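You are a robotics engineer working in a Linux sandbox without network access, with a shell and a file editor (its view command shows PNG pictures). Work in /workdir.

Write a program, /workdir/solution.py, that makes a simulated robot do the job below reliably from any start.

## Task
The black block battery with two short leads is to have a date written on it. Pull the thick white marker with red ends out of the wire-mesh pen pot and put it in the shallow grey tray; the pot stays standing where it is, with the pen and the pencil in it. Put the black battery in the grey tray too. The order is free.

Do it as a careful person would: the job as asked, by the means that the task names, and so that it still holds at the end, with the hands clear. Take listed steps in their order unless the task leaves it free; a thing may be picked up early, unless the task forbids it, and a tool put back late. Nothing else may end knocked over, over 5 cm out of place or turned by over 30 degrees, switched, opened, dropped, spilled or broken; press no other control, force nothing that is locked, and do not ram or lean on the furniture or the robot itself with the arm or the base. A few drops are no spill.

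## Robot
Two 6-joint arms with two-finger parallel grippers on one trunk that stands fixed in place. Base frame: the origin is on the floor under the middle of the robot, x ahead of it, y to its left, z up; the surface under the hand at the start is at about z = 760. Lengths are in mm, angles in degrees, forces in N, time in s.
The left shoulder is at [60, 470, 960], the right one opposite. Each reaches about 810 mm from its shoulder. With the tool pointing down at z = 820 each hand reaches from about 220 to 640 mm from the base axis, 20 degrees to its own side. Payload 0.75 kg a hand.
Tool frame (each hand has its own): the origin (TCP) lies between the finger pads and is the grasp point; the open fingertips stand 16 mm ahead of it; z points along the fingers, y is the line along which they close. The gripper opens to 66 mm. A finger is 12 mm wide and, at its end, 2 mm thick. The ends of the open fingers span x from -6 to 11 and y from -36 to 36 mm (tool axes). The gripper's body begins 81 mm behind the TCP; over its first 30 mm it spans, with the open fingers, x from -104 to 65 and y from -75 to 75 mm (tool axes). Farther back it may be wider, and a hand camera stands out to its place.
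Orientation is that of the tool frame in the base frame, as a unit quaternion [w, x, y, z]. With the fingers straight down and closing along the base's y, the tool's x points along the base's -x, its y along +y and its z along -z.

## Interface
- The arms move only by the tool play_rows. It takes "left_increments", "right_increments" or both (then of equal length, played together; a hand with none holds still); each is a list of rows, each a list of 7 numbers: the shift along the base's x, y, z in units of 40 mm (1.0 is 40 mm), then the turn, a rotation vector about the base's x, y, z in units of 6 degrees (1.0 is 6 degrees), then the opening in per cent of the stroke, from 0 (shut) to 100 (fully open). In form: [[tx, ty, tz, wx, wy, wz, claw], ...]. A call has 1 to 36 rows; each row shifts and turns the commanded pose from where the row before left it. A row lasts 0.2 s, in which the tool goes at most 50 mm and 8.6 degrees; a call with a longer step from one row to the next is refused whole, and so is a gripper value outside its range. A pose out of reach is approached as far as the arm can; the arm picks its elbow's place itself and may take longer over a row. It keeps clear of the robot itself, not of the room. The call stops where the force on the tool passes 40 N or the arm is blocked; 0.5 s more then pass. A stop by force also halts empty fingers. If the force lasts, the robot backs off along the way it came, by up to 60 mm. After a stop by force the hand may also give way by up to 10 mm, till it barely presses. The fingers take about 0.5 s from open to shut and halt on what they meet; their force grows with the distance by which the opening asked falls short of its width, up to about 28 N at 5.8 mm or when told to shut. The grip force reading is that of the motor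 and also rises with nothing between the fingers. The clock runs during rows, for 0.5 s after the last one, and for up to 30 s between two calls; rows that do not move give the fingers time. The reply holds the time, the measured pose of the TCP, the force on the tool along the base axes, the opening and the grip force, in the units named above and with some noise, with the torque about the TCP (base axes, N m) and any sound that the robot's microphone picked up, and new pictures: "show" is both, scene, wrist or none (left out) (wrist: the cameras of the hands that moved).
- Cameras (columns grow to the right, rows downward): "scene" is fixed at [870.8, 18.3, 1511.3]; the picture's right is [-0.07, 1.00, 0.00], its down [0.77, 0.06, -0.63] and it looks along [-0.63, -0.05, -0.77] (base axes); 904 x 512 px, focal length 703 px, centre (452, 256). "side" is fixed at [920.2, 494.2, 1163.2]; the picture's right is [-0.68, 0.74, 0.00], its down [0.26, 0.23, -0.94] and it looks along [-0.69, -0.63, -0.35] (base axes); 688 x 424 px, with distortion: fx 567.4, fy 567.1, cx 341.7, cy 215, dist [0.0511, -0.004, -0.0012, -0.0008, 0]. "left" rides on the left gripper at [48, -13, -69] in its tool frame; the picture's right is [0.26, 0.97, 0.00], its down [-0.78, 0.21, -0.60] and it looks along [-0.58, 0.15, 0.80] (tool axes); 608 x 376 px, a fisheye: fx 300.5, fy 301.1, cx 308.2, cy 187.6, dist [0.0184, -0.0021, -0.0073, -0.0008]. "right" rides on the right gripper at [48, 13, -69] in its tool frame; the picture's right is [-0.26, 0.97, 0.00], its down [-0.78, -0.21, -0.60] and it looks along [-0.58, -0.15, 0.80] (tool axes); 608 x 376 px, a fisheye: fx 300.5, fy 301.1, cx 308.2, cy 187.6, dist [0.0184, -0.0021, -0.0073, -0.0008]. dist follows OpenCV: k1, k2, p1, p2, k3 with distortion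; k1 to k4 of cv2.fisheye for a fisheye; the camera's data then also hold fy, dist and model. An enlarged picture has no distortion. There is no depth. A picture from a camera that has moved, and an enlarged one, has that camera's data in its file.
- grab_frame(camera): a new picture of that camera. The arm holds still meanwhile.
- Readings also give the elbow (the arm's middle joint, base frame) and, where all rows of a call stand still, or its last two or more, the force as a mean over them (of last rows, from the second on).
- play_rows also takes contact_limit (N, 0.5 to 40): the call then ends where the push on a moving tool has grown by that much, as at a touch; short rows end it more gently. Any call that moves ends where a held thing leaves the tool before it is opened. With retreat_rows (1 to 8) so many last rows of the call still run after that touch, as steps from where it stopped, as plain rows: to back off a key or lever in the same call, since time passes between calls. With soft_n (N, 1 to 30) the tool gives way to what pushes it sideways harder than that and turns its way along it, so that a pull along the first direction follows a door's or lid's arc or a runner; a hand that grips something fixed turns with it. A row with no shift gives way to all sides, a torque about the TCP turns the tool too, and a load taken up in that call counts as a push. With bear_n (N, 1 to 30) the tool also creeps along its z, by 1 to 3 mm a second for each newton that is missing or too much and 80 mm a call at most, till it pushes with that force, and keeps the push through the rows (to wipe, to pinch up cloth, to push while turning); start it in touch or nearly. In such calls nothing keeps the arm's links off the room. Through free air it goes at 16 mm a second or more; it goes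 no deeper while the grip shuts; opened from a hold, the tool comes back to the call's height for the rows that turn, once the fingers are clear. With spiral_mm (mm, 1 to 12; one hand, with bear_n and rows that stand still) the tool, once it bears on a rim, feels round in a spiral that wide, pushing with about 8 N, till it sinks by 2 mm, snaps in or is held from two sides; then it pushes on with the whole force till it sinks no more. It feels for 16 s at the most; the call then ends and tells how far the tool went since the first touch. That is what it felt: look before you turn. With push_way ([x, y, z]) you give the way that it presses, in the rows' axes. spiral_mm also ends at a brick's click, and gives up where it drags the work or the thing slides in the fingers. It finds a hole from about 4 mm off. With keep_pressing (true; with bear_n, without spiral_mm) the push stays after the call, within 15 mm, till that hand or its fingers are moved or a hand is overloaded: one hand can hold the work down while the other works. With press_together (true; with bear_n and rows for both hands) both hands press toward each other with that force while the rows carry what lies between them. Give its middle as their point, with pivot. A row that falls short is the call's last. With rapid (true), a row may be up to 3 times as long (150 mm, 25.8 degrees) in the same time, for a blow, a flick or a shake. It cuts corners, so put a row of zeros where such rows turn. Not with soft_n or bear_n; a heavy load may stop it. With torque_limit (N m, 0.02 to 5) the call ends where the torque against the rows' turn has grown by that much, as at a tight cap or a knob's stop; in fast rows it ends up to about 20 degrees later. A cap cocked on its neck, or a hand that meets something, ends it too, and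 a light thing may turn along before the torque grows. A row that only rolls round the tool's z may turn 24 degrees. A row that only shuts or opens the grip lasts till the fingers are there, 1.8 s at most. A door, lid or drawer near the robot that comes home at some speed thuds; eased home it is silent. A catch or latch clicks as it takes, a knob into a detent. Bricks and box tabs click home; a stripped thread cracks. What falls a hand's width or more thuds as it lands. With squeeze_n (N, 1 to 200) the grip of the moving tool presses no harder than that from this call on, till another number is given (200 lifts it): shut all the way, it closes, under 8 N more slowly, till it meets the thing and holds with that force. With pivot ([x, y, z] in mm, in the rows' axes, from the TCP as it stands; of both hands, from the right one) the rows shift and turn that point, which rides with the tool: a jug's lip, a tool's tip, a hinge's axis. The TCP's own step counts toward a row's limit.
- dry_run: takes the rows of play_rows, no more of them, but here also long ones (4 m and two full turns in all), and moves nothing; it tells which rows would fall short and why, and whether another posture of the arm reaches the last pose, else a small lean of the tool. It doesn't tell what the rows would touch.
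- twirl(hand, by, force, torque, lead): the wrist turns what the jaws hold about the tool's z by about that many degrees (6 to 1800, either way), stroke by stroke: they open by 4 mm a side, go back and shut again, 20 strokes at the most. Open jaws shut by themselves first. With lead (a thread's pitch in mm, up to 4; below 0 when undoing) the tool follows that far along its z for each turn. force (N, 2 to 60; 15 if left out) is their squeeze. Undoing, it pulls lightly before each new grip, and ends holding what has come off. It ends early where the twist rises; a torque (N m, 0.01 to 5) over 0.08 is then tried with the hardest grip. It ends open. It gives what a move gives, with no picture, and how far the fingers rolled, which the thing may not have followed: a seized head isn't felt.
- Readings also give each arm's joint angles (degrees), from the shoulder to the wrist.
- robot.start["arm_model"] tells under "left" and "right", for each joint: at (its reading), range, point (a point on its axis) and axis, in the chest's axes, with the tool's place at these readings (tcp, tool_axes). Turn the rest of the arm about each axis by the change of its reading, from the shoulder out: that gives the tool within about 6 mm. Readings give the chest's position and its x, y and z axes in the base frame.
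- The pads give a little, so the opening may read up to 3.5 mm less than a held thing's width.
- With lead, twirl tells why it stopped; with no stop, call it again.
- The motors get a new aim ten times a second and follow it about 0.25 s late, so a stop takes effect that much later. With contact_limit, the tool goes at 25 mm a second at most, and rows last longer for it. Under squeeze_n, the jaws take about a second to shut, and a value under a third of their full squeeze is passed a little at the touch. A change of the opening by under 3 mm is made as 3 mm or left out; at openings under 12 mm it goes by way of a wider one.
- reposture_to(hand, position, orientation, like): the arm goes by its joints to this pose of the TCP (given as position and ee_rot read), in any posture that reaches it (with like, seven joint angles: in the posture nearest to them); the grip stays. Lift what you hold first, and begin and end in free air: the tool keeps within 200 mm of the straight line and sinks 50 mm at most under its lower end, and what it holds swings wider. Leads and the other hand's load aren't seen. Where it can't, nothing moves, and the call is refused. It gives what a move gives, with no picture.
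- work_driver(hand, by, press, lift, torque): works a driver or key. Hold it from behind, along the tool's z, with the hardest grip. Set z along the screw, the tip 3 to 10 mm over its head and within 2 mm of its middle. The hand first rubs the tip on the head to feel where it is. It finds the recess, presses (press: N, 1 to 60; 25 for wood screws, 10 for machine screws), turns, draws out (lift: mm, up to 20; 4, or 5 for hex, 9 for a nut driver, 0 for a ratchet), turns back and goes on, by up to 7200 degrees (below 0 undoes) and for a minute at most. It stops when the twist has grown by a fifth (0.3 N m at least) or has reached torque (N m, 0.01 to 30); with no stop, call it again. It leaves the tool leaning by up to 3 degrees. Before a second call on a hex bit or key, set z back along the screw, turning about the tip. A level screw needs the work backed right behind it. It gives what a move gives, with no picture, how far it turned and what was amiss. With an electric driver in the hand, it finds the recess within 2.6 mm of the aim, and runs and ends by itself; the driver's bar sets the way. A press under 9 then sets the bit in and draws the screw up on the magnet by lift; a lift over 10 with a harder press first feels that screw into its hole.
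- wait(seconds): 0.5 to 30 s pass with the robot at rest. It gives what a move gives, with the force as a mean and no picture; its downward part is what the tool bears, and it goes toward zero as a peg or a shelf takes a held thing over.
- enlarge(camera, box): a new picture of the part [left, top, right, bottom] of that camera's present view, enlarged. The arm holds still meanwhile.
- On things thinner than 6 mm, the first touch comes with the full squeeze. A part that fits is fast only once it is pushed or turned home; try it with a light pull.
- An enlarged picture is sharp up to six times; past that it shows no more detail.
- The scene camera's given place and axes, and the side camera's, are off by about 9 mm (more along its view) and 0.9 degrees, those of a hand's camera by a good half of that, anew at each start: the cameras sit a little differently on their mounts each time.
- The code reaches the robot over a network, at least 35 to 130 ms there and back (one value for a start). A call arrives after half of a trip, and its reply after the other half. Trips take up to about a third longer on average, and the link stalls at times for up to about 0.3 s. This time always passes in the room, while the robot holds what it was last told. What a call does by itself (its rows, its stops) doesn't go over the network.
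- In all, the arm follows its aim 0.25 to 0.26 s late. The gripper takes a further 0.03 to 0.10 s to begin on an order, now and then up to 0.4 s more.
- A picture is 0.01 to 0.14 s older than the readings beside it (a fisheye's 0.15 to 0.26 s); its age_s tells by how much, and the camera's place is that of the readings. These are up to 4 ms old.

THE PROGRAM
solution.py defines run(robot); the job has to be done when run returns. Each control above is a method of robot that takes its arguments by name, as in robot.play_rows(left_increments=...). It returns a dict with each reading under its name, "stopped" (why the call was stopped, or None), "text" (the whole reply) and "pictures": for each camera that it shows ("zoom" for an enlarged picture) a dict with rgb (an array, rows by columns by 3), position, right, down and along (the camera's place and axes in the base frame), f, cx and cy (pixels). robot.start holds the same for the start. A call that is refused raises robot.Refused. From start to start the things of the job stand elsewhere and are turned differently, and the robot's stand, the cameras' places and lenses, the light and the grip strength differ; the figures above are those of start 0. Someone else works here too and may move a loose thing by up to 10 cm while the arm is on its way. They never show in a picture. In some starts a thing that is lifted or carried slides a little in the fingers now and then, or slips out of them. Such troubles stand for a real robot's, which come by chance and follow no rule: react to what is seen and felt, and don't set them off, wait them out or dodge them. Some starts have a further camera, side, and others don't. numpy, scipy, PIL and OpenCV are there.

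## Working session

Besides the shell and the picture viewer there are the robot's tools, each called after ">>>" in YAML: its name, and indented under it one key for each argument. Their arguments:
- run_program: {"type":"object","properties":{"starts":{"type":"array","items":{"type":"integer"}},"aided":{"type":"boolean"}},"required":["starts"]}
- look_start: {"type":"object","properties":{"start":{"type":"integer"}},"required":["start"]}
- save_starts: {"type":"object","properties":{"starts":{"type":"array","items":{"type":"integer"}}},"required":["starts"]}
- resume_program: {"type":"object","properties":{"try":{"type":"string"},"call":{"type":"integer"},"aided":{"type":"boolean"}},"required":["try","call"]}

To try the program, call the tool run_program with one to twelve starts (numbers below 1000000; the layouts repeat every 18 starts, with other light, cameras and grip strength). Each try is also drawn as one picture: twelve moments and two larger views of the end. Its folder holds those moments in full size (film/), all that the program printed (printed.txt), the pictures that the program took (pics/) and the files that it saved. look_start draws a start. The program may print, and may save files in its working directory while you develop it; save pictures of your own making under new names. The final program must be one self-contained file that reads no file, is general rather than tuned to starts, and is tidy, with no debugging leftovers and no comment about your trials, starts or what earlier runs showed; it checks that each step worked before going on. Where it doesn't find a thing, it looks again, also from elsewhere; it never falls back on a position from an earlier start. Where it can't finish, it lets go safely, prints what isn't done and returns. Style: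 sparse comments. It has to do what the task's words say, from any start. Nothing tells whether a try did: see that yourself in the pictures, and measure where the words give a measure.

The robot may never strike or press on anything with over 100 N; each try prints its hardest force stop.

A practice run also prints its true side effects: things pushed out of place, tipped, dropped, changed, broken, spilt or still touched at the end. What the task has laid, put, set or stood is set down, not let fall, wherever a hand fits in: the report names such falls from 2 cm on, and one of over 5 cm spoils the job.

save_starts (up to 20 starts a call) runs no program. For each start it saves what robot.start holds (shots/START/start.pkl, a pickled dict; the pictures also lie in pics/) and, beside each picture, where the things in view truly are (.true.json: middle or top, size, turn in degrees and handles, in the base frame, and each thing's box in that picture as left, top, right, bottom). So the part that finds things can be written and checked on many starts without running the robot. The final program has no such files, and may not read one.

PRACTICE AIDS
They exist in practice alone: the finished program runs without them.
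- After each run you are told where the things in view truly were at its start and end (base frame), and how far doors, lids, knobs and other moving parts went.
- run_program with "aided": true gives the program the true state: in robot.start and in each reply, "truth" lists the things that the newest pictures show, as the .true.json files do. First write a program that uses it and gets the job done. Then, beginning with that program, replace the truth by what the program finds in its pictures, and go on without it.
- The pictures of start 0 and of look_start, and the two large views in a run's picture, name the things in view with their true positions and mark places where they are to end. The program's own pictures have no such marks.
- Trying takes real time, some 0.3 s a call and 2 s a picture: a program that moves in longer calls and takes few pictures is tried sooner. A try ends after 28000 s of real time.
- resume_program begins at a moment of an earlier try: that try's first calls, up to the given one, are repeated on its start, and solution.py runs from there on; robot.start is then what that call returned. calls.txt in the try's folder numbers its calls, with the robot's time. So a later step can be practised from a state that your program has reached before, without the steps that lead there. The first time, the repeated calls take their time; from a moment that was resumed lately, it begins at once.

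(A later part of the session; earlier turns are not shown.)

```bash
cd /workdir && awk '/^\[9\] plan/,/^\[16\]/' runs/033_start224/trace.txt | cut -c1-200; echo ...; awk '/^\[42\] plan/,/^\[78\]/' runs/033_start224/trace.txt | sed -E 's/pen\([^)]*\) //g; s/pencil\([^)]*\) //g; s/marker\([^)]*\) //g' | cut -c1-180
```

```text
[9] plan right cost 31 76 relay [ 386. -138.  784.] z [ 0.17  0.39 -0.9 ] y [ 0.74 -0.65 -0.14]
   [10] t33.5 right at [ 351.1 -151.2  878.5] err [-21.5  16.   19.1] [-5.7 -5.3 -4.4] F [-0.8, 2.2, 5.7] w 48.1 sl -2.0 
   [11] t34.3 right at [ 351.5 -151.6  877.2] err [-21.1  15.6  17.8] [-5.6 -5.2 -4.6] F [-1.1, 3.1, 6.5] w 48.1 sl -2.0 
   [12] t35.0 right at [ 351.7 -151.2  875.9] err [-20.9  16.   16.5] [-5.6 -5.2 -4.6] F [-0.6, 2.5, 6.2] w 48.1 sl -2.0 
   [13] t35.8 right at [ 352.1 -150.3  872.6] err [-26.5   3.3  44.8] [-5.3 -4.9 -5. ] F [-1.5, 2.3, 5.9] w 48.1 sl -2.0 
   [14] t36.6 right at [ 353.4 -150.2  870.2] err [-25.2   3.4  42.4] [-5.4 -5.5 -4.7] F [0.0, 2.4, 6.0] w 48.1 sl -1.0 
   [15] t37.3 right at [ 353.7 -150.2  866. ] err [-24.9   3.4  38.2] [-5.4 -5.4 -4.7] F [-1.4, 0.5, 6.9] w 48.1 sl -1.0 
[15] !! Trying again: the right arm did not get there
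   [16] t38.3 right at [ 349.8 -154.3  863.8] err [ -3.9  -4.1 -16.2] [-1.3  1.5 -0.1] F [-2.4, 0.6, -8.8] w 48.1 sl -2.0 
   [17] t39.7 right at [ 350.1 -154.   865.2] err [0.3 0.3 1.4] [-0.1 -0.  -0.2] F [-2.0, 0.5, -8.4] w 64.0 sl -1.0 
   [18] t41.8 right at [ 352.6 -151.5  962.3] err [ 2.5  2.5 -2.9] [-0.4 -0.2  0. ] F [1.0, 0.8, -7.4] w 64.0 sl -2.0 
[18] travel right [ 353. -152.  962.] [  60. -720. 1030.] 643.0 ([[206.0, -436.0, 996.0]], 360)
   [19] t48.6 right at [ 201.4 -447.3 1016.1] err [141.3 272.8 -14.1] [ -6.8  -7.9 150.5] F [9.4, 2.0, 5.2] w 64.0 sl 81.0 
   [20] t54.9 right at [  63.5 -714.1 1046.1] err [ 3.4  6.  15.9] [3.4 0.8 1.6] F [0.8, 9.8, -4.1] w 64.0 sl 41.0 
[21] seen scene tray(386,180,772 yaw136 el-0 s0.71)
[24] seen side pen(471,-135,834 yaw-59 el83 s0.80) pencil(500,-122,849 yaw-32 el82 s0.87) marker(477,-91,833 yaw-23 el90 s1.00) pot(472,-106,809 yaw-1 el-0 s0.69) tray(396,159,772 yaw136 el-0 s0.88) b
[24] plan right cost 25 74 relay [ 368. -128.  784.] z [ 0.38  0.19 -0.9 ] y [ 0.68 -0.72  0.14]
[24] travel right [  64. -714. 1046.] [ 335. -139.  889.] 655.0 ([[199.0, -427.0, 968.0]], -360)
   [25] t67.1 right at [ 204.  -415.8  968.6] err [-131.  -276.8   79.5] [  43.3   28.9 -141.3] F [-4.9, -3.8, 5.9] w 64.0 sl 28.0 
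   [26] t73.5 right at [ 332.2 -146.5  888.3] err [-2.8 -7.5 -0.8] [-1.1  1.1 -0.8] F [-5.6, -11.3, 1.2] w 64.0 sl 18.0 
[27] mount right [-7.6 -0.4  2.1] 0.52
[27] seek battery(313,178,771 yaw-10 el-0 s0.41) battery(639,-351,774 yaw95 el0 s0.26) battery(389,-132,769 yaw48 el0 s0.88) battery(160,82,771 yaw93 el-0 s0.34) battery(245,-123,770 yaw173 el0 s0.57)
[27] plan right cost 31 76 relay [ 385. -137.  784.] z [ 0.18  0.39 -0.9 ] y [ 0.74 -0.66 -0.14]
   [28] t79.6 right at [ 351.  -151.5  878.2] err [-21.2  15.1  18.8] [-5.5 -5.4 -4.3] F [-1.6, 3.1, 6.1] w 48.1 sl -1.0 
   [29] t80.4 right at [ 351.8 -151.8  876.7] err [-20.4  14.8  17.3] [-5.3 -5.3 -4.5] F [-2.0, 3.0, 5.7] w 48.1 sl -2.0 
   [30] t81.2 right at [ 351.8 -151.8  876.2] err [-20.4  14.8  16.8] [-5.3 -5.3 -4.5] F [-0.5, 2.2, 5.2] w 48.1 sl -1.0 
   [31] t81.9 right at [ 352.1 -151.4  871.3] err [-26.2   1.6  43.5] [-5.4 -5.1 -4.5] F [-3.1, -0.4, 5.7] w 48.1 sl -2.0 
   [32] t82.7 right at [ 352.8 -151.   867.8] err [-25.5   2.   40. ] [-5.3 -4.7 -4.9] F [-5.0, 0.0, 5.3] w 48.1 sl -2.0 
   [33] t83.5 right at [ 353.2 -151.2  864.1] err [-25.1   1.8  36.3] [-5.4 -4.7 -5. ] F [-4.7, -3.8, 4.5] w 48.1 sl -1.0 
[33] !! Trying again: the right arm did not get there
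   [34] t84.4 right at [ 351.1 -153.6  863.3] err [ -2.1  -2.4 -14.8] [-1.3  0.9  0.2] F [-1.7, -0.3, -9.1] w 48.1 sl -2.0 
   [35] t85.8 right at [ 351.3 -153.9  864.1] err [ 0.2 -0.3  0.8] [-0.3  0.   0.2] F [-0.9, -0.6, -8.2] w 64.0 sl -2.0 
   [36] t88.0 right at [ 353.5 -149.9  961.7] err [ 2.2  4.  -2.4] [-0.3 -0.2 -0.1] F [1.1, 1.5, -8.2] w 64.0 sl -2.0 
[36] travel right [ 354. -150.  962.] [  60. -720. 1030.] 645.0 ([[207.0, -435.0, 996.0]], 360)
   [37] t94.6 right at [ 202.1 -447.  1015.7] err [142.  273.1 -14.5] [ -6.7  -7.6 150.8] F [8.0, 2.0, 3.8] w 64.0 sl 81.0 
   [38] t101.0 right at [  63.3 -715.7 1046.6] err [ 3.2  4.4 16.4] [3.4 0.6 1.5] F [0.2, 9.2, -4.2] w 64.0 sl 41.0 
[39] seen scene tray(386,180,772 yaw136 el-0 s0.73)
[42] seen side pen(471,-135,834 yaw-59 el83 s0.81) pencil(500,-122,849 yaw-32 el82 s0.86) marker(477,-91,833 yaw-25 el90 s1.00) pot(472,-106,809 yaw-0 el-0 s0.70) tray(396,159,772 yaw136 el-0 s0.87) b
[42] plan right cost 31 80 relay [ 367. -128.  780.] z [ 0.38  0.14 -0.91] y [ 0.34 -0.94  0.  ]
[42] travel right [  63. -716. 1047.] [ 337. -138.  886.] 659.0 ([[200.0, -427.0, 966.0]], -360)
   [43] t112.0 right at [ 201.4 -422.1  969.3] err [-136.  -284.    83.1] [  41.    22.2 -133.5] F [-3.1, -2.3, 5.9] w 64.0 sl 28.0 
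   [44] t117.9 right at [ 333.5 -145.6  885. ] err [-3.9 -7.5 -1.2] [-0.6  1.4 -0.6] F [-5.3, -11.7, 0.7] w 64.0 sl 44.0 
[45] mount right [-7.4 -0.1  1.4] 0.65
[45] seek battery(462,226,774 yaw132 el0 s0.42) battery(389,-130,771 yaw49 el0 s0.95) battery(461,231,772 yaw140 el0 s0.42) battery(292,201,771 yaw69 el-0 s0.00)
[45] plan right cost 36 81 relay [ 385. -132.  780.] z [ 0.25  0.12 -0.96] y [ 0.42 -0.91  0.  ]
   [46] t123.0 right at [ 363.8 -139.4  858.7] err [-2.1  1.6 -1.1] [0.1 0.  0.4] F [-9.2, -10.8, 1.0] w 48.1 sl 24.0 
      TRUE torch battery [ 329. -125.  770.] yaw -134.0 tilt 0
   [47] t124.2 right at [ 372.6 -137.   826. ] err [-2.1 -0.  -0.2] [-0.5  0.5  0.2] F [-8.0, -9.2, 3.3] w 48.1 sl 25.0 
      TRUE torch battery [ 312. -116.  770.] yaw -134.0 tilt 0
[48] track battery(388,-129,770 yaw48 el0 s0.00) [-1.4  1.5  0. ] [ 0.   0.  -0.3]
[48] !! Trying again: the battery is not before the fingers
   [49] t126.0 right at [ 371.6 -140.   826.5] err [ -1.2  -3.1 -13.5] [-1.   0.8 -0.2] F [-2.6, -2.3, -8.6] w 48.1 sl 24.0 
   [50] t127.4 right at [ 372.4 -140.2  827.1] err [ 0.8 -0.2  0.6] [-0.1 -0.3  0.2] F [-0.3, 0.2, -6.5] w 64.0 sl 24.0 
   [51] t129.6 right at [ 374.8 -137.5  923.4] err [ 2.4  2.7 -3.7] [-0.3  0.  -0.2] F [0.1, 1.3, -10.5] w 64.0 sl 21.0 
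[51] travel right [ 375. -138.  923.] [  60. -720. 1030.] 671.0 ([[217.0, -429.0, 977.0]], 360)
   [52] t135.9 right at [ 213.2 -440.9 1000.9] err [153.1 279.2 -29.3] [ -6.8  -1.6 139.5] F [9.1, 3.7, 2.3] w 64.0 sl 76.0 
   [53] t141.9 right at [  64.1 -715.1 1049.5] err [ 4.   5.  19.3] [3.  1.5 0.1] F [1.1, 9.5, -5.5] w 64.0 sl 42.0 
[54] seen scene tray(386,180,772 yaw136 el-0 s0.68)
[57] seen side pen(471,-135,834 yaw-59 el83 s0.81) pencil(500,-122,849 yaw-32 el82 s0.87) marker(477,-91,833 yaw-26 el90 s1.00) pot(472,-106,809 yaw-1 el-0 s0.72) tray(396,159,772 yaw136 el-0 s0.87) b
[57] travel left [ 299.  535. 1034.] [ 277.  595. 1030.] 64.0 ([[288.0, 565.0, 1032.0]], 0)
   [58] t146.5 left at [ 278.5  591.9 1034.3] err [ 1.9 -3.   4.1] [ 0.1 -0.6 -0.1] F [1.6, -1.5, 4.7] w 65.9 sl 82.0 
[59] seen scene tray(386,180,772 yaw136 el-0 s0.69)
[61] seen side pot(472,-106,809 yaw0 el-0 s0.67) tray(396,159,772 yaw136 el-0 s0.85) battery(553,343,770 yaw132 el0 s0.61)
[61] travel left [ 278.  592. 1034.] [ 398.  204. 1010.] 406.0 ([[338.0, 398.0, 1022.0]], 0)
   [62] t153.5 left at [ 396.1  209.3 1003.8] err [-2.2  4.9 -6.4] [0.4 0.5 0.5] F [-7.3, 6.8, -0.5] w 65.9 sl 92.0 
[63] mount left [-1.7  0.9 -0.3] 0.57
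[63] seen None battery(315,-115,773 yaw51 el-1 s0.60)
[63] travel left [ 396.  209. 1004.] [ 486.  409. 1010.] 219.0 ([[441.0, 309.0, 1007.0]], 0)
   [64] t160.3 left at [ 483.8  405.8 1011.6] err [-2.  -3.3  1.4] [-0.  -0.1 -0.5] F [-13.6, 0.8, -3.3] w 65.9 sl 93.0 
[65] seen None
[65] travel left [ 484.  406. 1012.] [ 220.   71. 1010.] 426.0 ([[352.0, 238.0, 1011.0]], 0)
   [66] t167.9 left at [ 223.3   76.4 1010.4] err [3.  5.6 0.2] [0.3 0.4 0.5] F [-5.0, 12.2, -2.1] w 65.9 sl 63.0 
[67] seen None battery(309,-88,752 yaw48 el-2 s0.68) battery(309,-87,752 yaw48 el-2 s0.68)
[67] travel left [ 223.   76. 1011.] [ 296.  285. 1010.] 221.0 ([[260.0, 180.0, 1010.0]], 0)
   [68] t174.7 left at [ 298.5  279.2 1008.7] err [ 2.4 -5.5 -1.5] [ 0.1 -0.  -0.4] F [9.5, -9.1, 1.1] w 65.9 sl 91.0 
[69] seen None tray(374,179,772 yaw140 el0 s0.58)
[69] travel left [ 298.  279. 1009.] [ 302.  535. 1030.] 256.0 ([[300.0, 407.0, 1019.0]], 0)
   [70] t181.8 left at [ 298.5  534.6 1032.3] err [-3.1 -0.   2.1] [ 0.1 -0.9 -0.3] F [-9.8, -3.0, -8.0] w 65.9 sl 83.0 
[70] travel right [  64. -715. 1050.] [ 294. -109. 1010.] 649.0 ([[179.0, -412.0, 1030.0]], 0)
   [71] t188.2 right at [ 293.  -114.3 1007.7] err [-0.8 -5.2 -2.5] [-0.4  0.7 -0.9] F [-6.1, -10.7, -2.1] w 64.0 sl 73.0 
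[72] seen None pot(504,-101,809 yaw-1 el0 s0.44) tray(419,148,772 yaw144 el-0 s0.55)
[72] travel right [ 293. -114. 1008.] [  82.  -41. 1010.] 224.0 ([[188.0, -77.0, 1009.0]], 0)
   [73] t194.9 right at [  84.4  -41.3 1009.5] err [ 2.4 -0.6 -0.7] [ 0.1 -0.1  0.2] F [0.2, -12.5, -1.5] w 64.0 sl 43.0 
[74] seen None battery(350,-92,783 yaw47 el1 s0.75)
[74] plan left cost 46 55 tray [351. -87. 800.] z [ 0.11 -0.29 -0.95] y [-0.71  0.65 -0.28]
[74] travel right [  84.  -41. 1010.] [  60. -720. 1030.] 680.0 ([[72.0, -541.0, 1020.0]], 0)
   [75] t204.1 right at [  72.6 -435.8 1023.5] err [ 12.5 284.3  -6.7] [ 5.7 -6.6 74.1] F [2.8, 3.3, 5.3] w 64.0 sl 39.0 
   [76] t204.8 right at [  72.5 -436.  1023.4] err [ 12.4 284.1  -6.8] [ 5.7 -6.4 73.6] F [2.4, 3.4, 4.1] w 64.0 sl 39.0 
   [77] t205.6 right at [  72.7 -436.1 1023.3] err [ 12.6 284.   -6.9] [ 5.7 -6.4 73.5] F [2.3, 3.3, 4.6] w 64.0 sl 39.0 
[77] !! Trying again: the right arm did not get there
[81] seen scene tray(385,181,772 yaw136 el0 s0.97) battery(721,349,770 yaw60 el-0 s0.45) battery(657,37,770 yaw16 el-0 s0.48)
[84] seen side pen(471,-135,834 yaw-59 el83 s0.82) pencil(500,-122,849 yaw-32 el82 s0.86) marker(477,-91,833 yaw-25 el90 s1.00) pot(472,-106,809 yaw-1 el-0 s0.72) tray(396,159,772 yaw136 el-0 s0.87) b
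[84] travel left [ 298.  535. 1032.] [ 277.  595. 1030.] 64.0 ([[288.0, 565.0, 1031.0]], 0)
   [85] t216.6 left at [ 276.6  594.3 1029.8] err [-0.  -0.6 -0.4] [-0.1  0.1  0.1] F [-7.3, -6.7, -6.3] w 65.9 sl 82.0 
[89] seen scene tray(385,180,772 yaw136 el0 s0.97)
[91] seen side pot(473,-106,809 yaw0 el-0 s0.69) tray(396,159,772 yaw136 el-0 s0.85) battery(553,343,770 yaw132 el0 s0.63)
[91] travel left [ 277.  594. 1030.] [ 398.  204. 1010.] 409.0 ([[337.0, 399.0, 1020.0]], 0)
   [92] t229.5 left at [ 397.5  209.3 1010. ] err [-0.8  5.  -0.2] [0.1 0.5 0.7] F [-8.6, 8.1, -2.2] w 65.9 sl 92.0 
[93] seen None battery(313,-114,774 yaw51 el-1 s0.59)
[93] travel left [ 398.  209. 1010.] [ 486.  409. 1010.] 218.0 ([[442.0, 309.0, 1010.0]], 0)
   [94] t236.4 left at [ 484.9  405.5 1008.5] err [-0.9 -3.5 -1.7] [ 0.1  0.  -0.6] F [-12.8, 1.0, -3.4] w 65.9 sl 92.0 
[95] seen None
[95] travel left [ 485.  406. 1009.] [ 220.   71. 1010.] 427.0 ([[353.0, 238.0, 1009.0]], 0)
   [96] t243.4 left at [ 223.1   76.5 1009. ] err [ 2.9  5.7 -1.2] [0.1 0.2 0.4] F [-5.0, 12.7, -2.3] w 65.9 sl 63.0 
[97] seen None battery(309,-86,752 yaw52 el-1 s0.68) battery(309,-86,753 yaw51 el-1 s0.66)
[97] travel left [ 223.   76. 1009.] [ 296.  285. 1010.] 221.0 ([[260.0, 180.0, 1010.0]], 0)
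   [98] t249.0 left at [ 297.1  278.6 1011. ] err [ 1.1 -6.   0.8] [ 0.2 -0.2 -0.2] F [8.8, -9.6, 2.5] w 65.9 sl 91.0 
[99] seen None tray(374,179,772 yaw140 el0 s0.59)
[99] travel left [ 297.  279. 1011.] [ 302.  535. 1030.] 256.0 ([[299.0, 407.0, 1020.0]], 0)
   [100] t255.6 left at [ 299.   533.3 1033.7] err [-2.6 -1.3  3.5] [ 0.  -0.9 -0.2] F [-8.6, -3.4, -6.8] w 65.9 sl 82.0 
[100] travel right [  73. -436. 1023.] [ 293. -109. 1010.] 395.0 ([[183.0, -272.0, 1017.0]], 0)
   [101] t259.5 right at [ 291.7 -113.3 1004.2] err [-1.6 -4.5 -6. ] [-0.9  0.9 -0.1] F [-7.5, -9.8, -2.7] w 64.0 sl 73.0 
[102] seen None pot(504,-101,809 yaw1 el0 s0.42) tray(420,148,772 yaw144 el-0 s0.57) battery(338,-112,768 yaw49 el-0 s0.55) battery(338,-112,768 yaw49 el-0 s0.55)
[102] travel right [ 292. -113. 1004.] [  81.  -41. 1010.] 223.0 ([[187.0, -77.0, 1007.0]], 0)
   [103] t265.6 right at [  83.6  -40.7 1009.3] err [ 2.2 -0.1 -0.9] [-0.  -0.1  0. ] F [-0.7, -11.2, -3.4] w 64.0 sl 43.0 
[104] seen None battery(350,-92,783 yaw48 el2 s0.72)
[104] travel right [  84.  -40. 1009.] [ 443. -274. 1010.] 428.0 ([[263.0, -157.0, 1010.0]], 0)
   [105] t272.9 right at [ 437.6 -271.3 1011.8] err [-5.1  2.5  1.6] [-0.2 -0.2  0.4] F [-10.5, -4.9, -2.8] w 64.0 sl 93.0 
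[106] seen None
[106] travel right [ 438. -271. 1012.] [ 223. -218. 1010.] 221.0 ([[330.0, -245.0, 1011.0]], 0)
   [107] t280.0 right at [ 228.9 -216.5 1008.5] err [ 6.1  1.5 -1.7] [ 0.   0.4 -0.5] F [8.4, 9.2, 0.5] w 64.0 sl 74.0 
[108] seen None tray(414,147,772 yaw146 el-0 s0.70) battery(338,-112,770 yaw48 el-1 s0.84)
[108] plan left cost 26 32 tray [465. -65. 882.] z [ 0.16 -0.91 -0.37] y [ 0.98  0.17 -0.  ]
[108] travel right [ 229. -217. 1008.] [  60. -720. 1030.] 531.0 ([[144.0, -468.0, 1019.0]], 0)
   [109] t291.1 right at [  59.4 -716.3 1032.2] err [-0.7  3.8  2. ] [-0.4 -0.1  0.6] F [1.2, 9.5, -4.9] w 64.0 sl 40.0 
[109] travel left [ 299.  533. 1034.] [447.  41. 909.] 529.0 ([[373.0, 287.0, 971.0]], 0)
   [110] t296.3 left at [446.8  47.6 904.7] err [ 0.2  6.5 -4.4] [0.5 1.  0.5] F [-12.0, 8.0, 5.1] w 65.9 sl 44.0 
[111] seek marker(478,-47,766 yaw-27 el90 s0.39) marker(529,-6,801 yaw-23 el90 s0.17) marker(493,-76,846 yaw-16 el90 s0.96)
[111] plan left cost 30 35 tray [492. -71. 884.] z [ 0.33 -0.9  -0.28] y [ 0.94  0.34 -0.  ]
   [112] t299.5 left at [466.1  -5.  903.7] err [-0.9 -1.3 -1. ] [ 0.1 -0.3 -0.5] F [-10.6, 9.9, 4.3] w 48.1 sl 23.0 
   [113] t300.6 left at [479.3 -34.8 894.5] err [ 0.8  0.6 -0.6] [-0.1 -0.2  0. ] F [-11.3, 12.0, 4.5] w 48.1 sl 23.0 
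[114] track marker(494,-80,828 yaw-6 el90 s0.95) [ 0.5 -3.3 -3.2] [-0.  0.  0.]
[114] miss [ 1.9 -1.5 43.9]
   [115] t303.5 left at [493.5 -75.  882.4] err [ 1.3 -0.2 -1.7] [ 0.  -0.2  0.1] F [-12.4, 13.7, 5.7] w 48.1 sl 27.0 
[116] track marker(492,-77,828 yaw-3 el90 s0.89) [-2.3  2.5 -3.6] [-0.  0.  0.]
[116] miss [ 2.9 -2.6 -3.2]
      TRUE marker pen [476. -83. 832.] yaw -5.0 tilt 91
   [117] t305.7 left at [493.2 -76.1 885.9] err [-0.4 -1.  -0.1] [ 0.1  0.6 -0.1] F [-10.1, 10.7, 4.3] w 15.4 sl 29.0 
[117] width 15.4
   [118] t307.1 left at [491.6 -78.4 885.3] err [ -0.4   1.5 -25.6] [1.4 1.3 0. ] F [0.2, 0.1, -6.6] w 14.8 sl 30.0 
      TRUE marker pen [477. -87. 849.] yaw 5.0 tilt 92
   [119] t308.6 left at [492.2 -80.9 902.9] err [ 0.2 -1.  -7.4] [ 0.9  0.4 -0.1] F [3.5, -1.3, -8.3] w 14.8 sl 29.0 
      TRUE marker pen [480. -89. 876.] yaw -19.0 tilt 92
   [120] t309.9 left at [493.5 -81.8 929.6] err [ 1.5 -1.9  1.7] [-0.2 -0.1  0.2] F [-0.3, -1.1, -8.8] w 14.8 sl 27.0 
      TRUE marker pen [478. -88. 901.] yaw -19.0 tilt 92
   [121] t311.3 left at [491.1 -81.2 953.3] err [-0.9 -1.3 -1.3] [-0.   0.1 -0.1] F [0.6, -0.4, -8.0] w 14.8 sl 26.0 
      TRUE marker pen [481. -88. 928.] yaw -22.0 tilt 92
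   [122] t312.7 left at [492.4 -80.8 979.1] err [ 0.4 -0.9  0.8] [ 0.   0.1 -0.2] F [1.3, -1.3, -8.4] w 14.8 sl 24.0 
      TRUE marker pen [483. -88. 953.] yaw -22.0 tilt 93
   [123] t314.1 left at [ 493.3  -80.8 1002.8] err [ 1.3 -0.9 -1.3] [ 0.  -0.2 -0. ] F [1.8, -1.4, -7.8] w 14.8 sl 24.0 
< truncated lines 151-452 >
...2] w 14.8 sl 85.0 
      TRUE marker pen [322. 197. 876.] yaw 132.0 tilt 92
   [129] t325.4 left at [359.1 165.  885.4] err [-0.6 -1.  -0.8] [0.3 0.1 0.1] F [14.8, -15.0, -2.7] w 14.8 sl 84.0 
[130] held 0.83 [-1.9 -0.7  3.6] [ 0.3 -3.2 -1.3]
[130] tray tray(386,176,767 yaw140 el3 s0.90) [-14.9  19.2  -5.7] [1.7 1.9 3.7] 50.0
[130] aligned tray(388,169,772 yaw136 el0 s0.97) [-13.3  12.   -2.6]
[130] goal [418. 122. 782.] [380. 161. 777.] z [-0.25  0.25 -0.93] 15.0
      TRUE marker pen [378. 152. 831.] yaw 133.0 tilt 93
   [131] t329.3 left at [417.8 120.6 838.2] err [ 0.  -1.8 14.4] [-1.4 -1.7  0.2] F [-7.6, 6.7, 3.8] w 14.8 sl 17.0 
      TRUE marker pen [379. 155. 817.] yaw 133.0 tilt 92
   [132] t330.2 left at [418.4 123.2 822.6] err [ 0.6  0.8 -1.2] [ 0.2  0.2 -0.3] F [-19.4, 17.8, 0.4] w 14.8 sl 12.0 
      TRUE marker pen [379. 154. 805.] yaw 133.0 tilt 92
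   [133] t331.4 left at [419.3 122.3 811.2] err [ 1.5 -0.1  3.4] [-0.1 -0.3 -0.1] F [2.8, -2.5, 4.7] w 14.8 sl 13.0 
      TRUE marker pen [380. 154. 779.] yaw 133.0 tilt 92
   [134] t334.9 left at [419.7 122.2 784.6] err [  0.4  -0.1 -26.6] [ 0.  -0.   0.1] F [1.3, -1.7, 11.4] w 14.8 sl 14.0 
   [135] t338.5 left at [419.8 122.2 784.6] err [0.1 0.  0. ] [0. 0. 0.] F [-6.5, 6.6, 9.1] w 14.8 sl 14.0 
[135] above 2.8
      TRUE marker pen [377. 157. 781.] yaw 133.0 tilt 92
   [136] t339.6 left at [417.4 124.5 785.8] err [ -2.4   2.3 -12.8] [ 0.7  0.7 -0.1] F [4.7, -4.2, -1.8] w 14.8 sl 14.0 
      TRUE marker pen [377. 156. 774.] yaw 133.0 tilt 90
   [137] t340.9 left at [416.5 123.9 785.9] err [-0.9 -0.6  0.1] [-0.2  0.2  0.2] F [6.8, -6.6, -2.0] w 30.8 sl 14.0 
   [138] t343.1 left at [416.7 125.6 871.1] err [  0.2   1.7 -14.8] [ 1.2  1.3 -0. ] F [-0.7, 0.7, -9.1] w 30.8 sl 2.0 
[138] travel left [417. 126. 871.] [ 302.  535. 1030.] 454.0 ([[359.0, 330.0, 951.0]], 0)
   [139] t347.4 left at [ 304.8  530.1 1048.5] err [ 3.2 -4.5 18.3] [ 0.6 -1.4 -0.2] F [1.6, -0.5, -8.3] w 30.8 sl 78.0 
[141] seen scene tray(385,181,772 yaw136 el0 s0.71) marker(370,169,773 yaw-47 el0 s1.27)
[144] seen side pot(472,-106,809 yaw-0 el-0 s0.74) tray(396,159,772 yaw136 el-0 s0.85) battery(553,343,770 yaw132 el0 s0.63)
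[144] travel left [ 305.  530. 1048.] [ 277.  595. 1030.] 73.0 ([[291.0, 562.0, 1039.0]], 0)
   [145] t352.4 left at [ 276.3  593.8 1038.6] err [-0.3 -1.1  8.4] [ 0.5 -0.9  0.1] F [5.2, 1.3, 5.3] w 30.8 sl 81.0 
[146] seen scene tray(386,180,772 yaw136 el0 s0.70)
[148] seen side pot(472,-106,809 yaw-1 el-0 s0.72) tray(396,160,772 yaw136 el-0 s0.85) battery(553,343,770 yaw132 el-0 s0.63)
[148] travel left [ 276.  594. 1039.] [ 392.  197. 1010.] 415.0 ([[334.0, 395.0, 1024.0]], 0)
   [149] t359.2 left at [ 389.1  200.8 1005.8] err [-2.9  4.3 -4.4] [0.3 0.5 0.4] F [-9.5, 8.9, -3.2] w 65.7 sl 91.0 
[150] seen None pot(819,-111,809 yaw0 el0 s0.37) battery(314,-114,773 yaw51 el-1 s0.60)
[150] travel left [ 389.  201. 1006.] [ 484.  399. 1010.] 220.0 ([[437.0, 300.0, 1008.0]], 0)
   [151] t365.9 left at [ 484.   396.8 1010.8] err [-0.2 -2.3  0.6] [ 0.1 -0.3 -0.4] F [-13.5, 1.7, -5.3] w 65.7 sl 92.0 
[152] seen None
[152] travel left [ 484.  397. 1011.] [ 211.   67. 1010.] 428.0 ([[348.0, 232.0, 1011.0]], 0)
   [153] t373.2 left at [ 214.2   70.7 1008.9] err [ 3.4  3.5 -1.3] [0.1 0.4 0.2] F [-4.6, 12.1, -2.9] w 65.7 sl 61.0 
[154] seen None battery(310,-87,752 yaw49 el-3 s0.68) battery(307,-82,759 yaw49 el-1 s0.69)
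[154] travel left [ 214.   70. 1009.] [ 292.  279. 1010.] 223.0 ([[253.0, 175.0, 1010.0]], 0)
   [155] t378.7 left at [ 291.8  274.5 1009.8] err [ 0.1 -4.7 -0.4] [ 0.2  0.2 -0.2] F [9.2, -8.7, 0.9] w 65.7 sl 90.0 
[156] seen None pot(603,-55,809 yaw1 el0 s0.45) tray(374,181,772 yaw140 el0 s0.58)
[156] travel left [ 292.  275. 1010.] [ 302.  535. 1030.] 261.0 ([[297.0, 405.0, 1020.0]], 0)
   [157] t385.4 left at [ 298.7  534.  1034.1] err [-2.9 -0.6  3.9] [ 0.4 -0.8 -0.2] F [-8.2, -3.5, -7.7] w 65.7 sl 82.0 
[157] travel right [  59. -716. 1032.] [ 283. -102. 1010.] 654.0 ([[171.0, -409.0, 1021.0]], 0)
   [158] t391.9 right at [ 280.  -109.2 1008.4] err [-2.7 -7.  -1.8] [-0.2  0.4 -0.6] F [-4.7, -8.9, -2.1] w 64.0 sl 71.0 
[159] seen None pot(507,-100,809 yaw1 el-0 s0.43) tray(418,154,772 yaw143 el-0 s0.62) battery(340,-111,767 yaw47 el-0 s0.58)
[159] travel right [ 280. -109. 1009.] [  69.  -40. 1010.] 222.0 ([[175.0, -74.0, 1010.0]], 0)
   [160] t398.4 right at [  71.5  -41.  1010.5] err [ 2.6 -0.8  0.3] [ 0.1 -0.2 -0.1] F [1.0, -9.5, -2.4] w 64.0 sl 41.0 
[161] seen None battery(351,-90,783 yaw47 el2 s0.68)
[161] travel right [  72.  -41. 1011.] [ 437. -263. 1010.] 427.0 ([[254.0, -152.0, 1010.0]], 0)
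   [162] t405.2 right at [ 431.3 -261.1 1009.3] err [-5.5  1.7 -0.9] [-0.2  0.3  0.4] F [-11.2, -4.6, -2.0] w 64.0 sl 93.0 
[163] seen None
[163] travel right [ 432. -261. 1010.] [ 215. -213. 1010.] 221.0 ([[323.0, -237.0, 1010.0]], 0)
   [164] t411.2 right at [ 220.  -210.1 1011. ] err [4.6 3.3 0.8] [ 0.   0.2 -0.3] F [7.2, 10.2, 1.0] w 64.0 sl 72.0 
[165] seen None tray(412,157,772 yaw145 el-0 s0.71) battery(341,-109,768 yaw49 el-0 s0.82)
[165] plan right cost 0 46 relay [315. -83. 777.] z [ 0.  0. -1.] y [-0.75  0.66  0.  ]
[165] travel right [ 220. -210. 1011.] [305. -95. 887.] 190.0 ([[263.0, -152.0, 949.0]], 0)
   [166] t444.2 right at [303.1 -99.  887.6] err [-2.3 -4.3  0.5] [ 0.4 -0.7  0.4] F [-8.8, -11.4, -0.6] w 64.0 sl 73.0 
[167] seek battery(379,-350,773 yaw153 el0 s0.36) battery(266,-95,770 yaw93 el0 s0.25) battery(333,-106,759 yaw49 el0 s0.93) battery(552,501,772 yaw102 el0 s0.35) battery(672,285,7
[167] plan right cost 0 45 relay [ 334. -104.  779.] z [ 0.  0. -1.] y [-0.76  0.66  0.  ]
   [168] t476.3 right at [ 331.8 -105.1  861.8] err [-2.5 -0.7 -0.2] [-0.3  0.5 -0.1] F [-9.4, -11.0, 2.4] w 48.1 sl 77.0 
   [169] t477.5 right at [ 336.  -102.2  829.7] err [1.7 2.2 2.7] [ 0.6 -0.4 -0. ] F [1.8, 2.2, 5.8] w 48.1 sl 77.0 
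[170] track battery(317,-107,783 yaw50 el2 s0.87) [-15.6  -1.2  13.3] [ 1.  -2.4  0.7]
[170] miss [14.2 10.9 29.1]
   [171] t480.4 right at [ 320.8 -106.9  787.7] err [ 2.1 -1.3  0.7] [ 0.2 -0.2 -0.3] F [2.3, 1.8, 5.5] w 48.1 sl 76.0 
[172] track battery(313,-106,770 yaw50 el0 s0.83) [-3.9  1.9 -0.1] [-1.1 -1.6  0.2]
[172] miss [1.3 6.7 0.5]
   [173] t482.6 right at [ 314.1 -104.1  786. ] err [-0.6 -0.5 -1. ] [-0.2  0.2  0. ] F [-5.4, -8.4, 2.8] w 48.1 sl 75.0 
[174] track battery(314,-104,769 yaw51 el0 s0.87) [ 0.9  1.9 -1.2] [1.1 0.6 0.7]
[174] miss [-2.9  0.3  0. ]
   [175] t487.4 right at [ 313.5 -104.3  776.8] err [ -0.5  -0.2 -10.3] [-0.2  0.2 -0.4] F [-1.9, -2.8, 7.8] w 48.1 sl 75.0 
   [176] t491.0 right at [ 313.5 -104.3  776.8] err [0. 0. 0.] [0. 0. 0.] F [-2.1, -3.3, 8.9] w 48.1 sl 75.0 
[176] touch 0.2 rise 2.0
      TRUE torch battery [ 315. -117.  770.] yaw -135.0 tilt 5
   [177] t492.3 right at [ 314.9 -103.8  776.2] err [ 1.4  0.5 -0.4] [ 0.3 -0.4  0.3] F [0.0, -0.7, 7.3] w 20.9 sl 74.0 
[177] width 20.9
      TRUE torch battery [ 308. -123.  796.] yaw -134.0 tilt 5
   [178] t493.7 right at [ 309.5 -109.5  800.8] err [ -5.4  -5.7 -19.9] [-2.1  1.4  0.3] F [0.6, -0.5, -9.1] w 20.9 sl 75.0 
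      TRUE torch battery [ 314. -116.  816.] yaw -134.0 tilt 5
   [179] t494.9 right at [ 314.5 -102.6  821.1] err [-0.4  1.2  0.4] [-0.1 -0.  -0.1] F [3.2, 3.4, -7.3] w 20.9 sl 75.0 
[179] travel right [ 314. -103.  821.] [333.  12. 826.] 333.0 ([[324.0, -45.0, 824.0]], 0)
      TRUE torch battery [336.   0. 834.] yaw -141.0 tilt 6
   [180] t496.8 right at [338.2  15.3 838.3] err [ 5.5  3.3 12.3] [ 1.3 -1.5 -0.1] F [-10.0, -21.1, -1.0] w 20.9 sl 27.0 
      TRUE torch battery [332.  -2. 826.] yaw -141.0 tilt 6
   [181] t497.8 right at [334.7  13.4 829.7] err [2.  1.4 3.7] [ 0.5 -0.3 -0.2] F [-1.2, -2.8, 2.5] w 20.9 sl 27.0 
[182] goal [333.  12. 776.] [332.  12. 770.] z [-0. -0. -1.] 31.0
      TRUE torch battery [329.  -3. 816.] yaw -141.0 tilt 6
   [183] t499.6 right at [332.   11.3 820.1] err [-0.7 -0.7  1.6] [-0.1 -0.  -0.1] F [0.6, 0.8, 4.9] w 20.9 sl 29.0 
      TRUE torch battery [329.  -2. 798.] yaw -141.0 tilt 6
   [184] t500.9 right at [331.4  12.3 802.5] err [-1.3  0.3 -0. ] [-0.1 -0.   0. ] F [1.8, 2.2, 4.1] w 20.9 sl 30.0 
      TRUE torch battery [330.   0. 770.] yaw -141.0 tilt 5
   [185] t504.5 right at [332.4  14.1 774.6] err [  1.    1.8 -27.9] [ 0.5 -0.3  0. ] F [1.4, 0.3, 9.4] w 20.9 sl 31.0 
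   [186] t508.0 right at [332.2  14.3 774.6] err [-0.2  0.2  0. ] [0. 0. 0.] F [-0.8, -2.8, 7.8] w 20.9 sl 31.0 
[186] above -1.9
      TRUE torch battery [328.  -3. 771.] yaw -141.0 tilt 5
   [187] t509.1 right at [330.5  11.1 774.7] err [ -1.7  -3.2 -13.9] [-0.9  0.7  0.1] F [5.0, 8.2, -1.0] w 20.9 sl 31.0 
   [188] t510.5 right at [328.8  10.2 774.7] err [-1.7 -0.9  0. ] [-0.3  0.4 -0.1] F [-0.2, -0.3, -0.8] w 35.0 sl 31.0 
   [189] t512.6 right at [327.4   9.5 858.2] err [ -1.4  -0.7 -16.5] [-1.6  1.   0.3] F [-0.8, 1.0, -8.0] w 35.0 sl 18.0 
[189] travel right [327.  10. 858.] [  60. -720. 1030.] 796.0 ([[194.0, -355.0, 944.0]], 0)
   [190] t519.3 right at [  65.1 -711.2 1057.5] err [ 5.   8.9 27.3] [-2.5 -1.1  0.6] F [1.6, 7.8, -4.9] w 35.0 sl 40.0 
[191] seen scene tray(386,181,772 yaw136 el-0 s0.54)
[195] seen side pot(472,-106,809 yaw1 el-0 s0.66) tray(396,160,772 yaw136 el-0 s0.84) battery(553,343,770 yaw132 el0 s0.63) marker(381,147,773 yaw-47 el0 s1.14)
[195] travel left [ 299.  534. 1034.] [ 277.  595. 1030.] 65.0 ([[288.0, 564.0, 1032.0]], 0)
   [196] t524.5 left at [ 278.   594.6 1030.6] err [ 1.4 -0.3  0.4] [-0.3  0.3  0. ] F [-7.6, -5.0, -5.6] w 65.7 sl 82.0 
[197] seen scene tray(386,181,772 yaw136 el-0 s0.56)
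[199] seen side pot(472,-106,809 yaw-0 el-0 s0.64) tray(396,159,772 yaw136 el-0 s0.85) battery(553,343,770 yaw132 el0 s0.64)
[199] travel left [ 278.  595. 1031.] [ 387.  190. 1010.] 419.0 ([[332.0, 393.0, 1020.0]], 0)
   [200] t531.4 left at [ 385.6  195.3 1007.1] err [-1.3  4.8 -3.1] [0.1 0.5 0.5] F [-9.1, 9.4, -2.5] w 65.7 sl 90.0 
[201] seen None tray(376,169,772 yaw142 el0 s0.39) battery(324,3,770 yaw44 el-0 s0.73)
[201] plan left cost 3 44 tray [347.  -4. 779.] z [-0.1  -0.1  -0.99] y [-0.69  0.72  0.  ]
[201] travel left [ 386.  195. 1007.] [348.  -3. 890.] 233.0 ([[367.0, 96.0, 949.0]], 0)
   [202] t566.1 left at [349.5  -3.1 888.2] err [ 1.8  0.2 -2.3] [ 1.8 -0.4 -0.5] F [-14.7, 22.0, -2.4] w 65.7 sl 17.0 
[203] seek battery(507,-218,774 yaw178 el0 s0.36) battery(233,4,771 yaw53 el-0 s0.00) battery(322,23,761 yaw41 el-0 s0.95) battery(450,111,768 yaw48 el0 s0.00) battery(606,247,771 
[203] plan left cost 0 38 tray [324.  25. 779.] z [ 0.  0. -1.] y [-0.65  0.76  0.  ]
   [204] t598.2 left at [322.8  26.2 844.2] err [ -1.6   1.5 -17.8] [1.3 1.4 0.3] F [13.1, -19.5, -4.6] w 47.9 sl 56.0 
   [205] t599.2 left at [325.2  24.  862.2] err [ 0.8 -0.7  0.2] [ 0.2 -0.4 -0.2] F [11.3, -19.3, -4.2] w 47.9 sl 57.0 
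   [206] t600.4 left at [325.4  21.7 849. ] err [ 1. -3. 22.] [-2.  -1.2 -0.2] F [1.7, -3.1, 4.4] w 47.9 sl 65.0 
   [207] t601.5 left at [322.1  27.5 825. ] err [-2.3  2.8 -2. ] [0.3 0.4 0.1] F [-10.3, 16.8, 1.5] w 47.9 sl 65.0 
   [208] t602.5 left at [324.8  25.  826.7] err [ 0.4  0.3 -0.3] [0.1 0.3 0.3] F [-11.1, 16.5, 1.5] w 47.9 sl 62.0 
[209] track battery(329,19,781 yaw42 el-0 s0.85) [ 6.4 -4.4 11.3] [0.6 0.8 1.4]
[209] miss [-1.4 -7.5 28.4]
   [210] t604.9 left at [330.2  21.5 786.3] err [-0.5  1.1 -0.7] [ 0.1 -0.3 -0.4] F [-7.7, 14.6, 4.6] w 47.9 sl 61.0 
[211] track battery(332,19,768 yaw42 el-1 s0.90) [ 3.3  0.4 -1.6] [-3.  -0.8 -0.4]
[211] miss [-2.3 -3.   0.9]
   [212] t609.7 left at [331.5  19.9 777.4] err [  1.2  -1.5 -10.4] [-0.3 -0.2 -0. ] F [-2.5, 5.9, 9.1] w 48.5 sl 61.0 
   [213] t613.3 left at [331.5  19.9 777.4] err [0. 0. 0.] [0. 0. 0.] F [-2.6, 6.2, 8.5] w 48.5 sl 61.0 
[213] touch 0.6 rise 0.2
   [214] t614.7 left at [331.   19.6 776.1] err [-0.5 -0.3 -0.7] [0.  0.3 0.1] F [-5.1, 6.9, 6.6] w 21.3 sl 60.0 
[214] width 21.3
      TRUE torch battery [324.   3. 788.] yaw -142.0 tilt 2
   [215] t616.0 left at [327.4  25.1 794.6] err [ -3.6   5.5 -26. ] [2.3 1.3 0. ] F [0.7, -2.3, -8.5] w 21.3 sl 57.0 
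      TRUE torch battery [328.  -4. 815.] yaw -142.0 tilt 1
   [216] t617.2 left at [331.6  18.4 820.7] err [ 0.6 -1.2  0.1] [-0.1  0.1 -0. ] F [5.2, -9.0, -6.7] w 21.3 sl 56.0 
[216] travel left [332.  18. 821.] [438. 181. 830.] 466.0 ([[332.0, 18.0, 830.0], [438.0, 181.0, 830.0]], 0)
      TRUE torch battery [438. 157. 832.] yaw -143.0 tilt 0
   [217] t620.2 left at [438.1 175.9 838.2] err [-0.1 -4.8  8.2] [-1.1  0.3  0.4] F [16.5, -12.6, -4.6] w 21.3 sl 93.0 
[218] tray tray(388,174,775 yaw140 el-0 s0.91) [  4.9 -10.9   2.5] [-2.7  1.8  4.6] 0.0
[218] aligned tray(390,181,772 yaw136 el-0 s0.84) [ 6.9 -4.2  1. ]
[218] travel left [438. 176. 837.] [398. 116. 853.] 330.0 ([[418.0, 146.0, 845.0]], 0)
      TRUE torch battery [397.  99. 849.] yaw -143.0 tilt 0
   [219] t622.8 left at [398.4 119.3 853.9] err [0.3 3.3 0.6] [-0.  -0.3 -0.1] F [-2.7, 2.7, -8.2] w 21.3 sl 84.0 
[220] tray tray(386,177,769 yaw140 el2 s0.76) [-4.7 -3.3 -3.3] [-1.4  4.   4.6] 50.0
[220] aligned tray(396,180,772 yaw136 el-0 s0.84) [ 5.5 -0.8 -2.5]
[220] goal [451. 176. 780.] [451. 176. 774.] z [ 0.  0. -1.] 87.0
      TRUE torch battery [454. 151. 833.] yaw -143.0 tilt 1
   [221] t625.9 left at [454.4 170.1 841.2] err [ 3.8 -5.6 18.7] [-1.4 -1.1  0. ] F [2.4, -2.6, 5.3] w 21.3 sl 89.0 
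      TRUE torch battery [450. 156. 813.] yaw -143.0 tilt 1
   [222] t626.9 left at [450.5 174.9 821. ] err [-0.1 -0.8 -1.5] [-0.1 -0.  -0.3] F [-2.6, 1.5, 4.3] w 21.3 sl 92.0 
      TRUE torch battery [450. 157. 799.] yaw -143.0 tilt 1
   [223] t628.0 left at [450.9 176.1 807.4] err [0.3 0.4 0.9] [-0.1  0.1 -0.1] F [2.0, -2.6, 5.5] w 21.3 sl 93.0 
      TRUE torch battery [451. 156. 774.] yaw -144.0 tilt 1
   [224] t631.6 left at [452.1 175.4 782.5] err [  1.2  -0.7 -24.9] [-0.1 -0.3  0.1] F [0.1, 0.4, 11.1] w 21.1 sl 87.0 
   [225] t635.2 left at [452.2 175.4 782.5] err [0.1 0.  0. ] [0. 0. 0.] F [-0.3, -0.9, 7.9] w 21.1 sl 87.0 
[225] above 2.0
      TRUE torch battery [447. 159. 774.] yaw -143.0 tilt 1
   [226] t636.1 left at [448.2 178.3 782.4] err [ -4.    2.9 -14.1] [0.7 1.  0.1] F [3.3, -2.9, -3.6] w 21.1 sl 88.0 
   [227] t637.5 left at [447.8 178.6 782.4] err [-0.4  0.3  0. ] [ 0.2  0.2 -0. ] F [4.9, -3.0, -3.4] w 34.0 sl 88.0 
   [228] t639.7 left at [446.5 179.4 871.1] err [ -1.3   0.8 -11.3] [ 0.9  1.3 -0.1] F [-0.9, -0.9, -8.6] w 34.0 sl 80.0 
[228] travel left [446. 179. 871.] [ 302.  535. 1030.] 415.0 ([[374.0, 357.0, 951.0]], 0)
   [229] t643.5 left at [ 307.4  530.8 1045.7] err [ 5.8 -3.8 15.5] [-3.4  0.2  0.3] F [2.5, 0.1, -8.6] w 34.0 sl 75.0 
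[231] seen scene tray(385,181,772 yaw136 el-0 s0.60)
[235] seen side pot(472,-106,809 yaw-0 el-0 s0.69) tray(396,159,772 yaw135 el-0 s0.86) battery(446,168,770 yaw36 el-0 s1.26) marker(381,147,773 yaw-47 el0 s1.16)
[235] !! Both lie in the tray.
```

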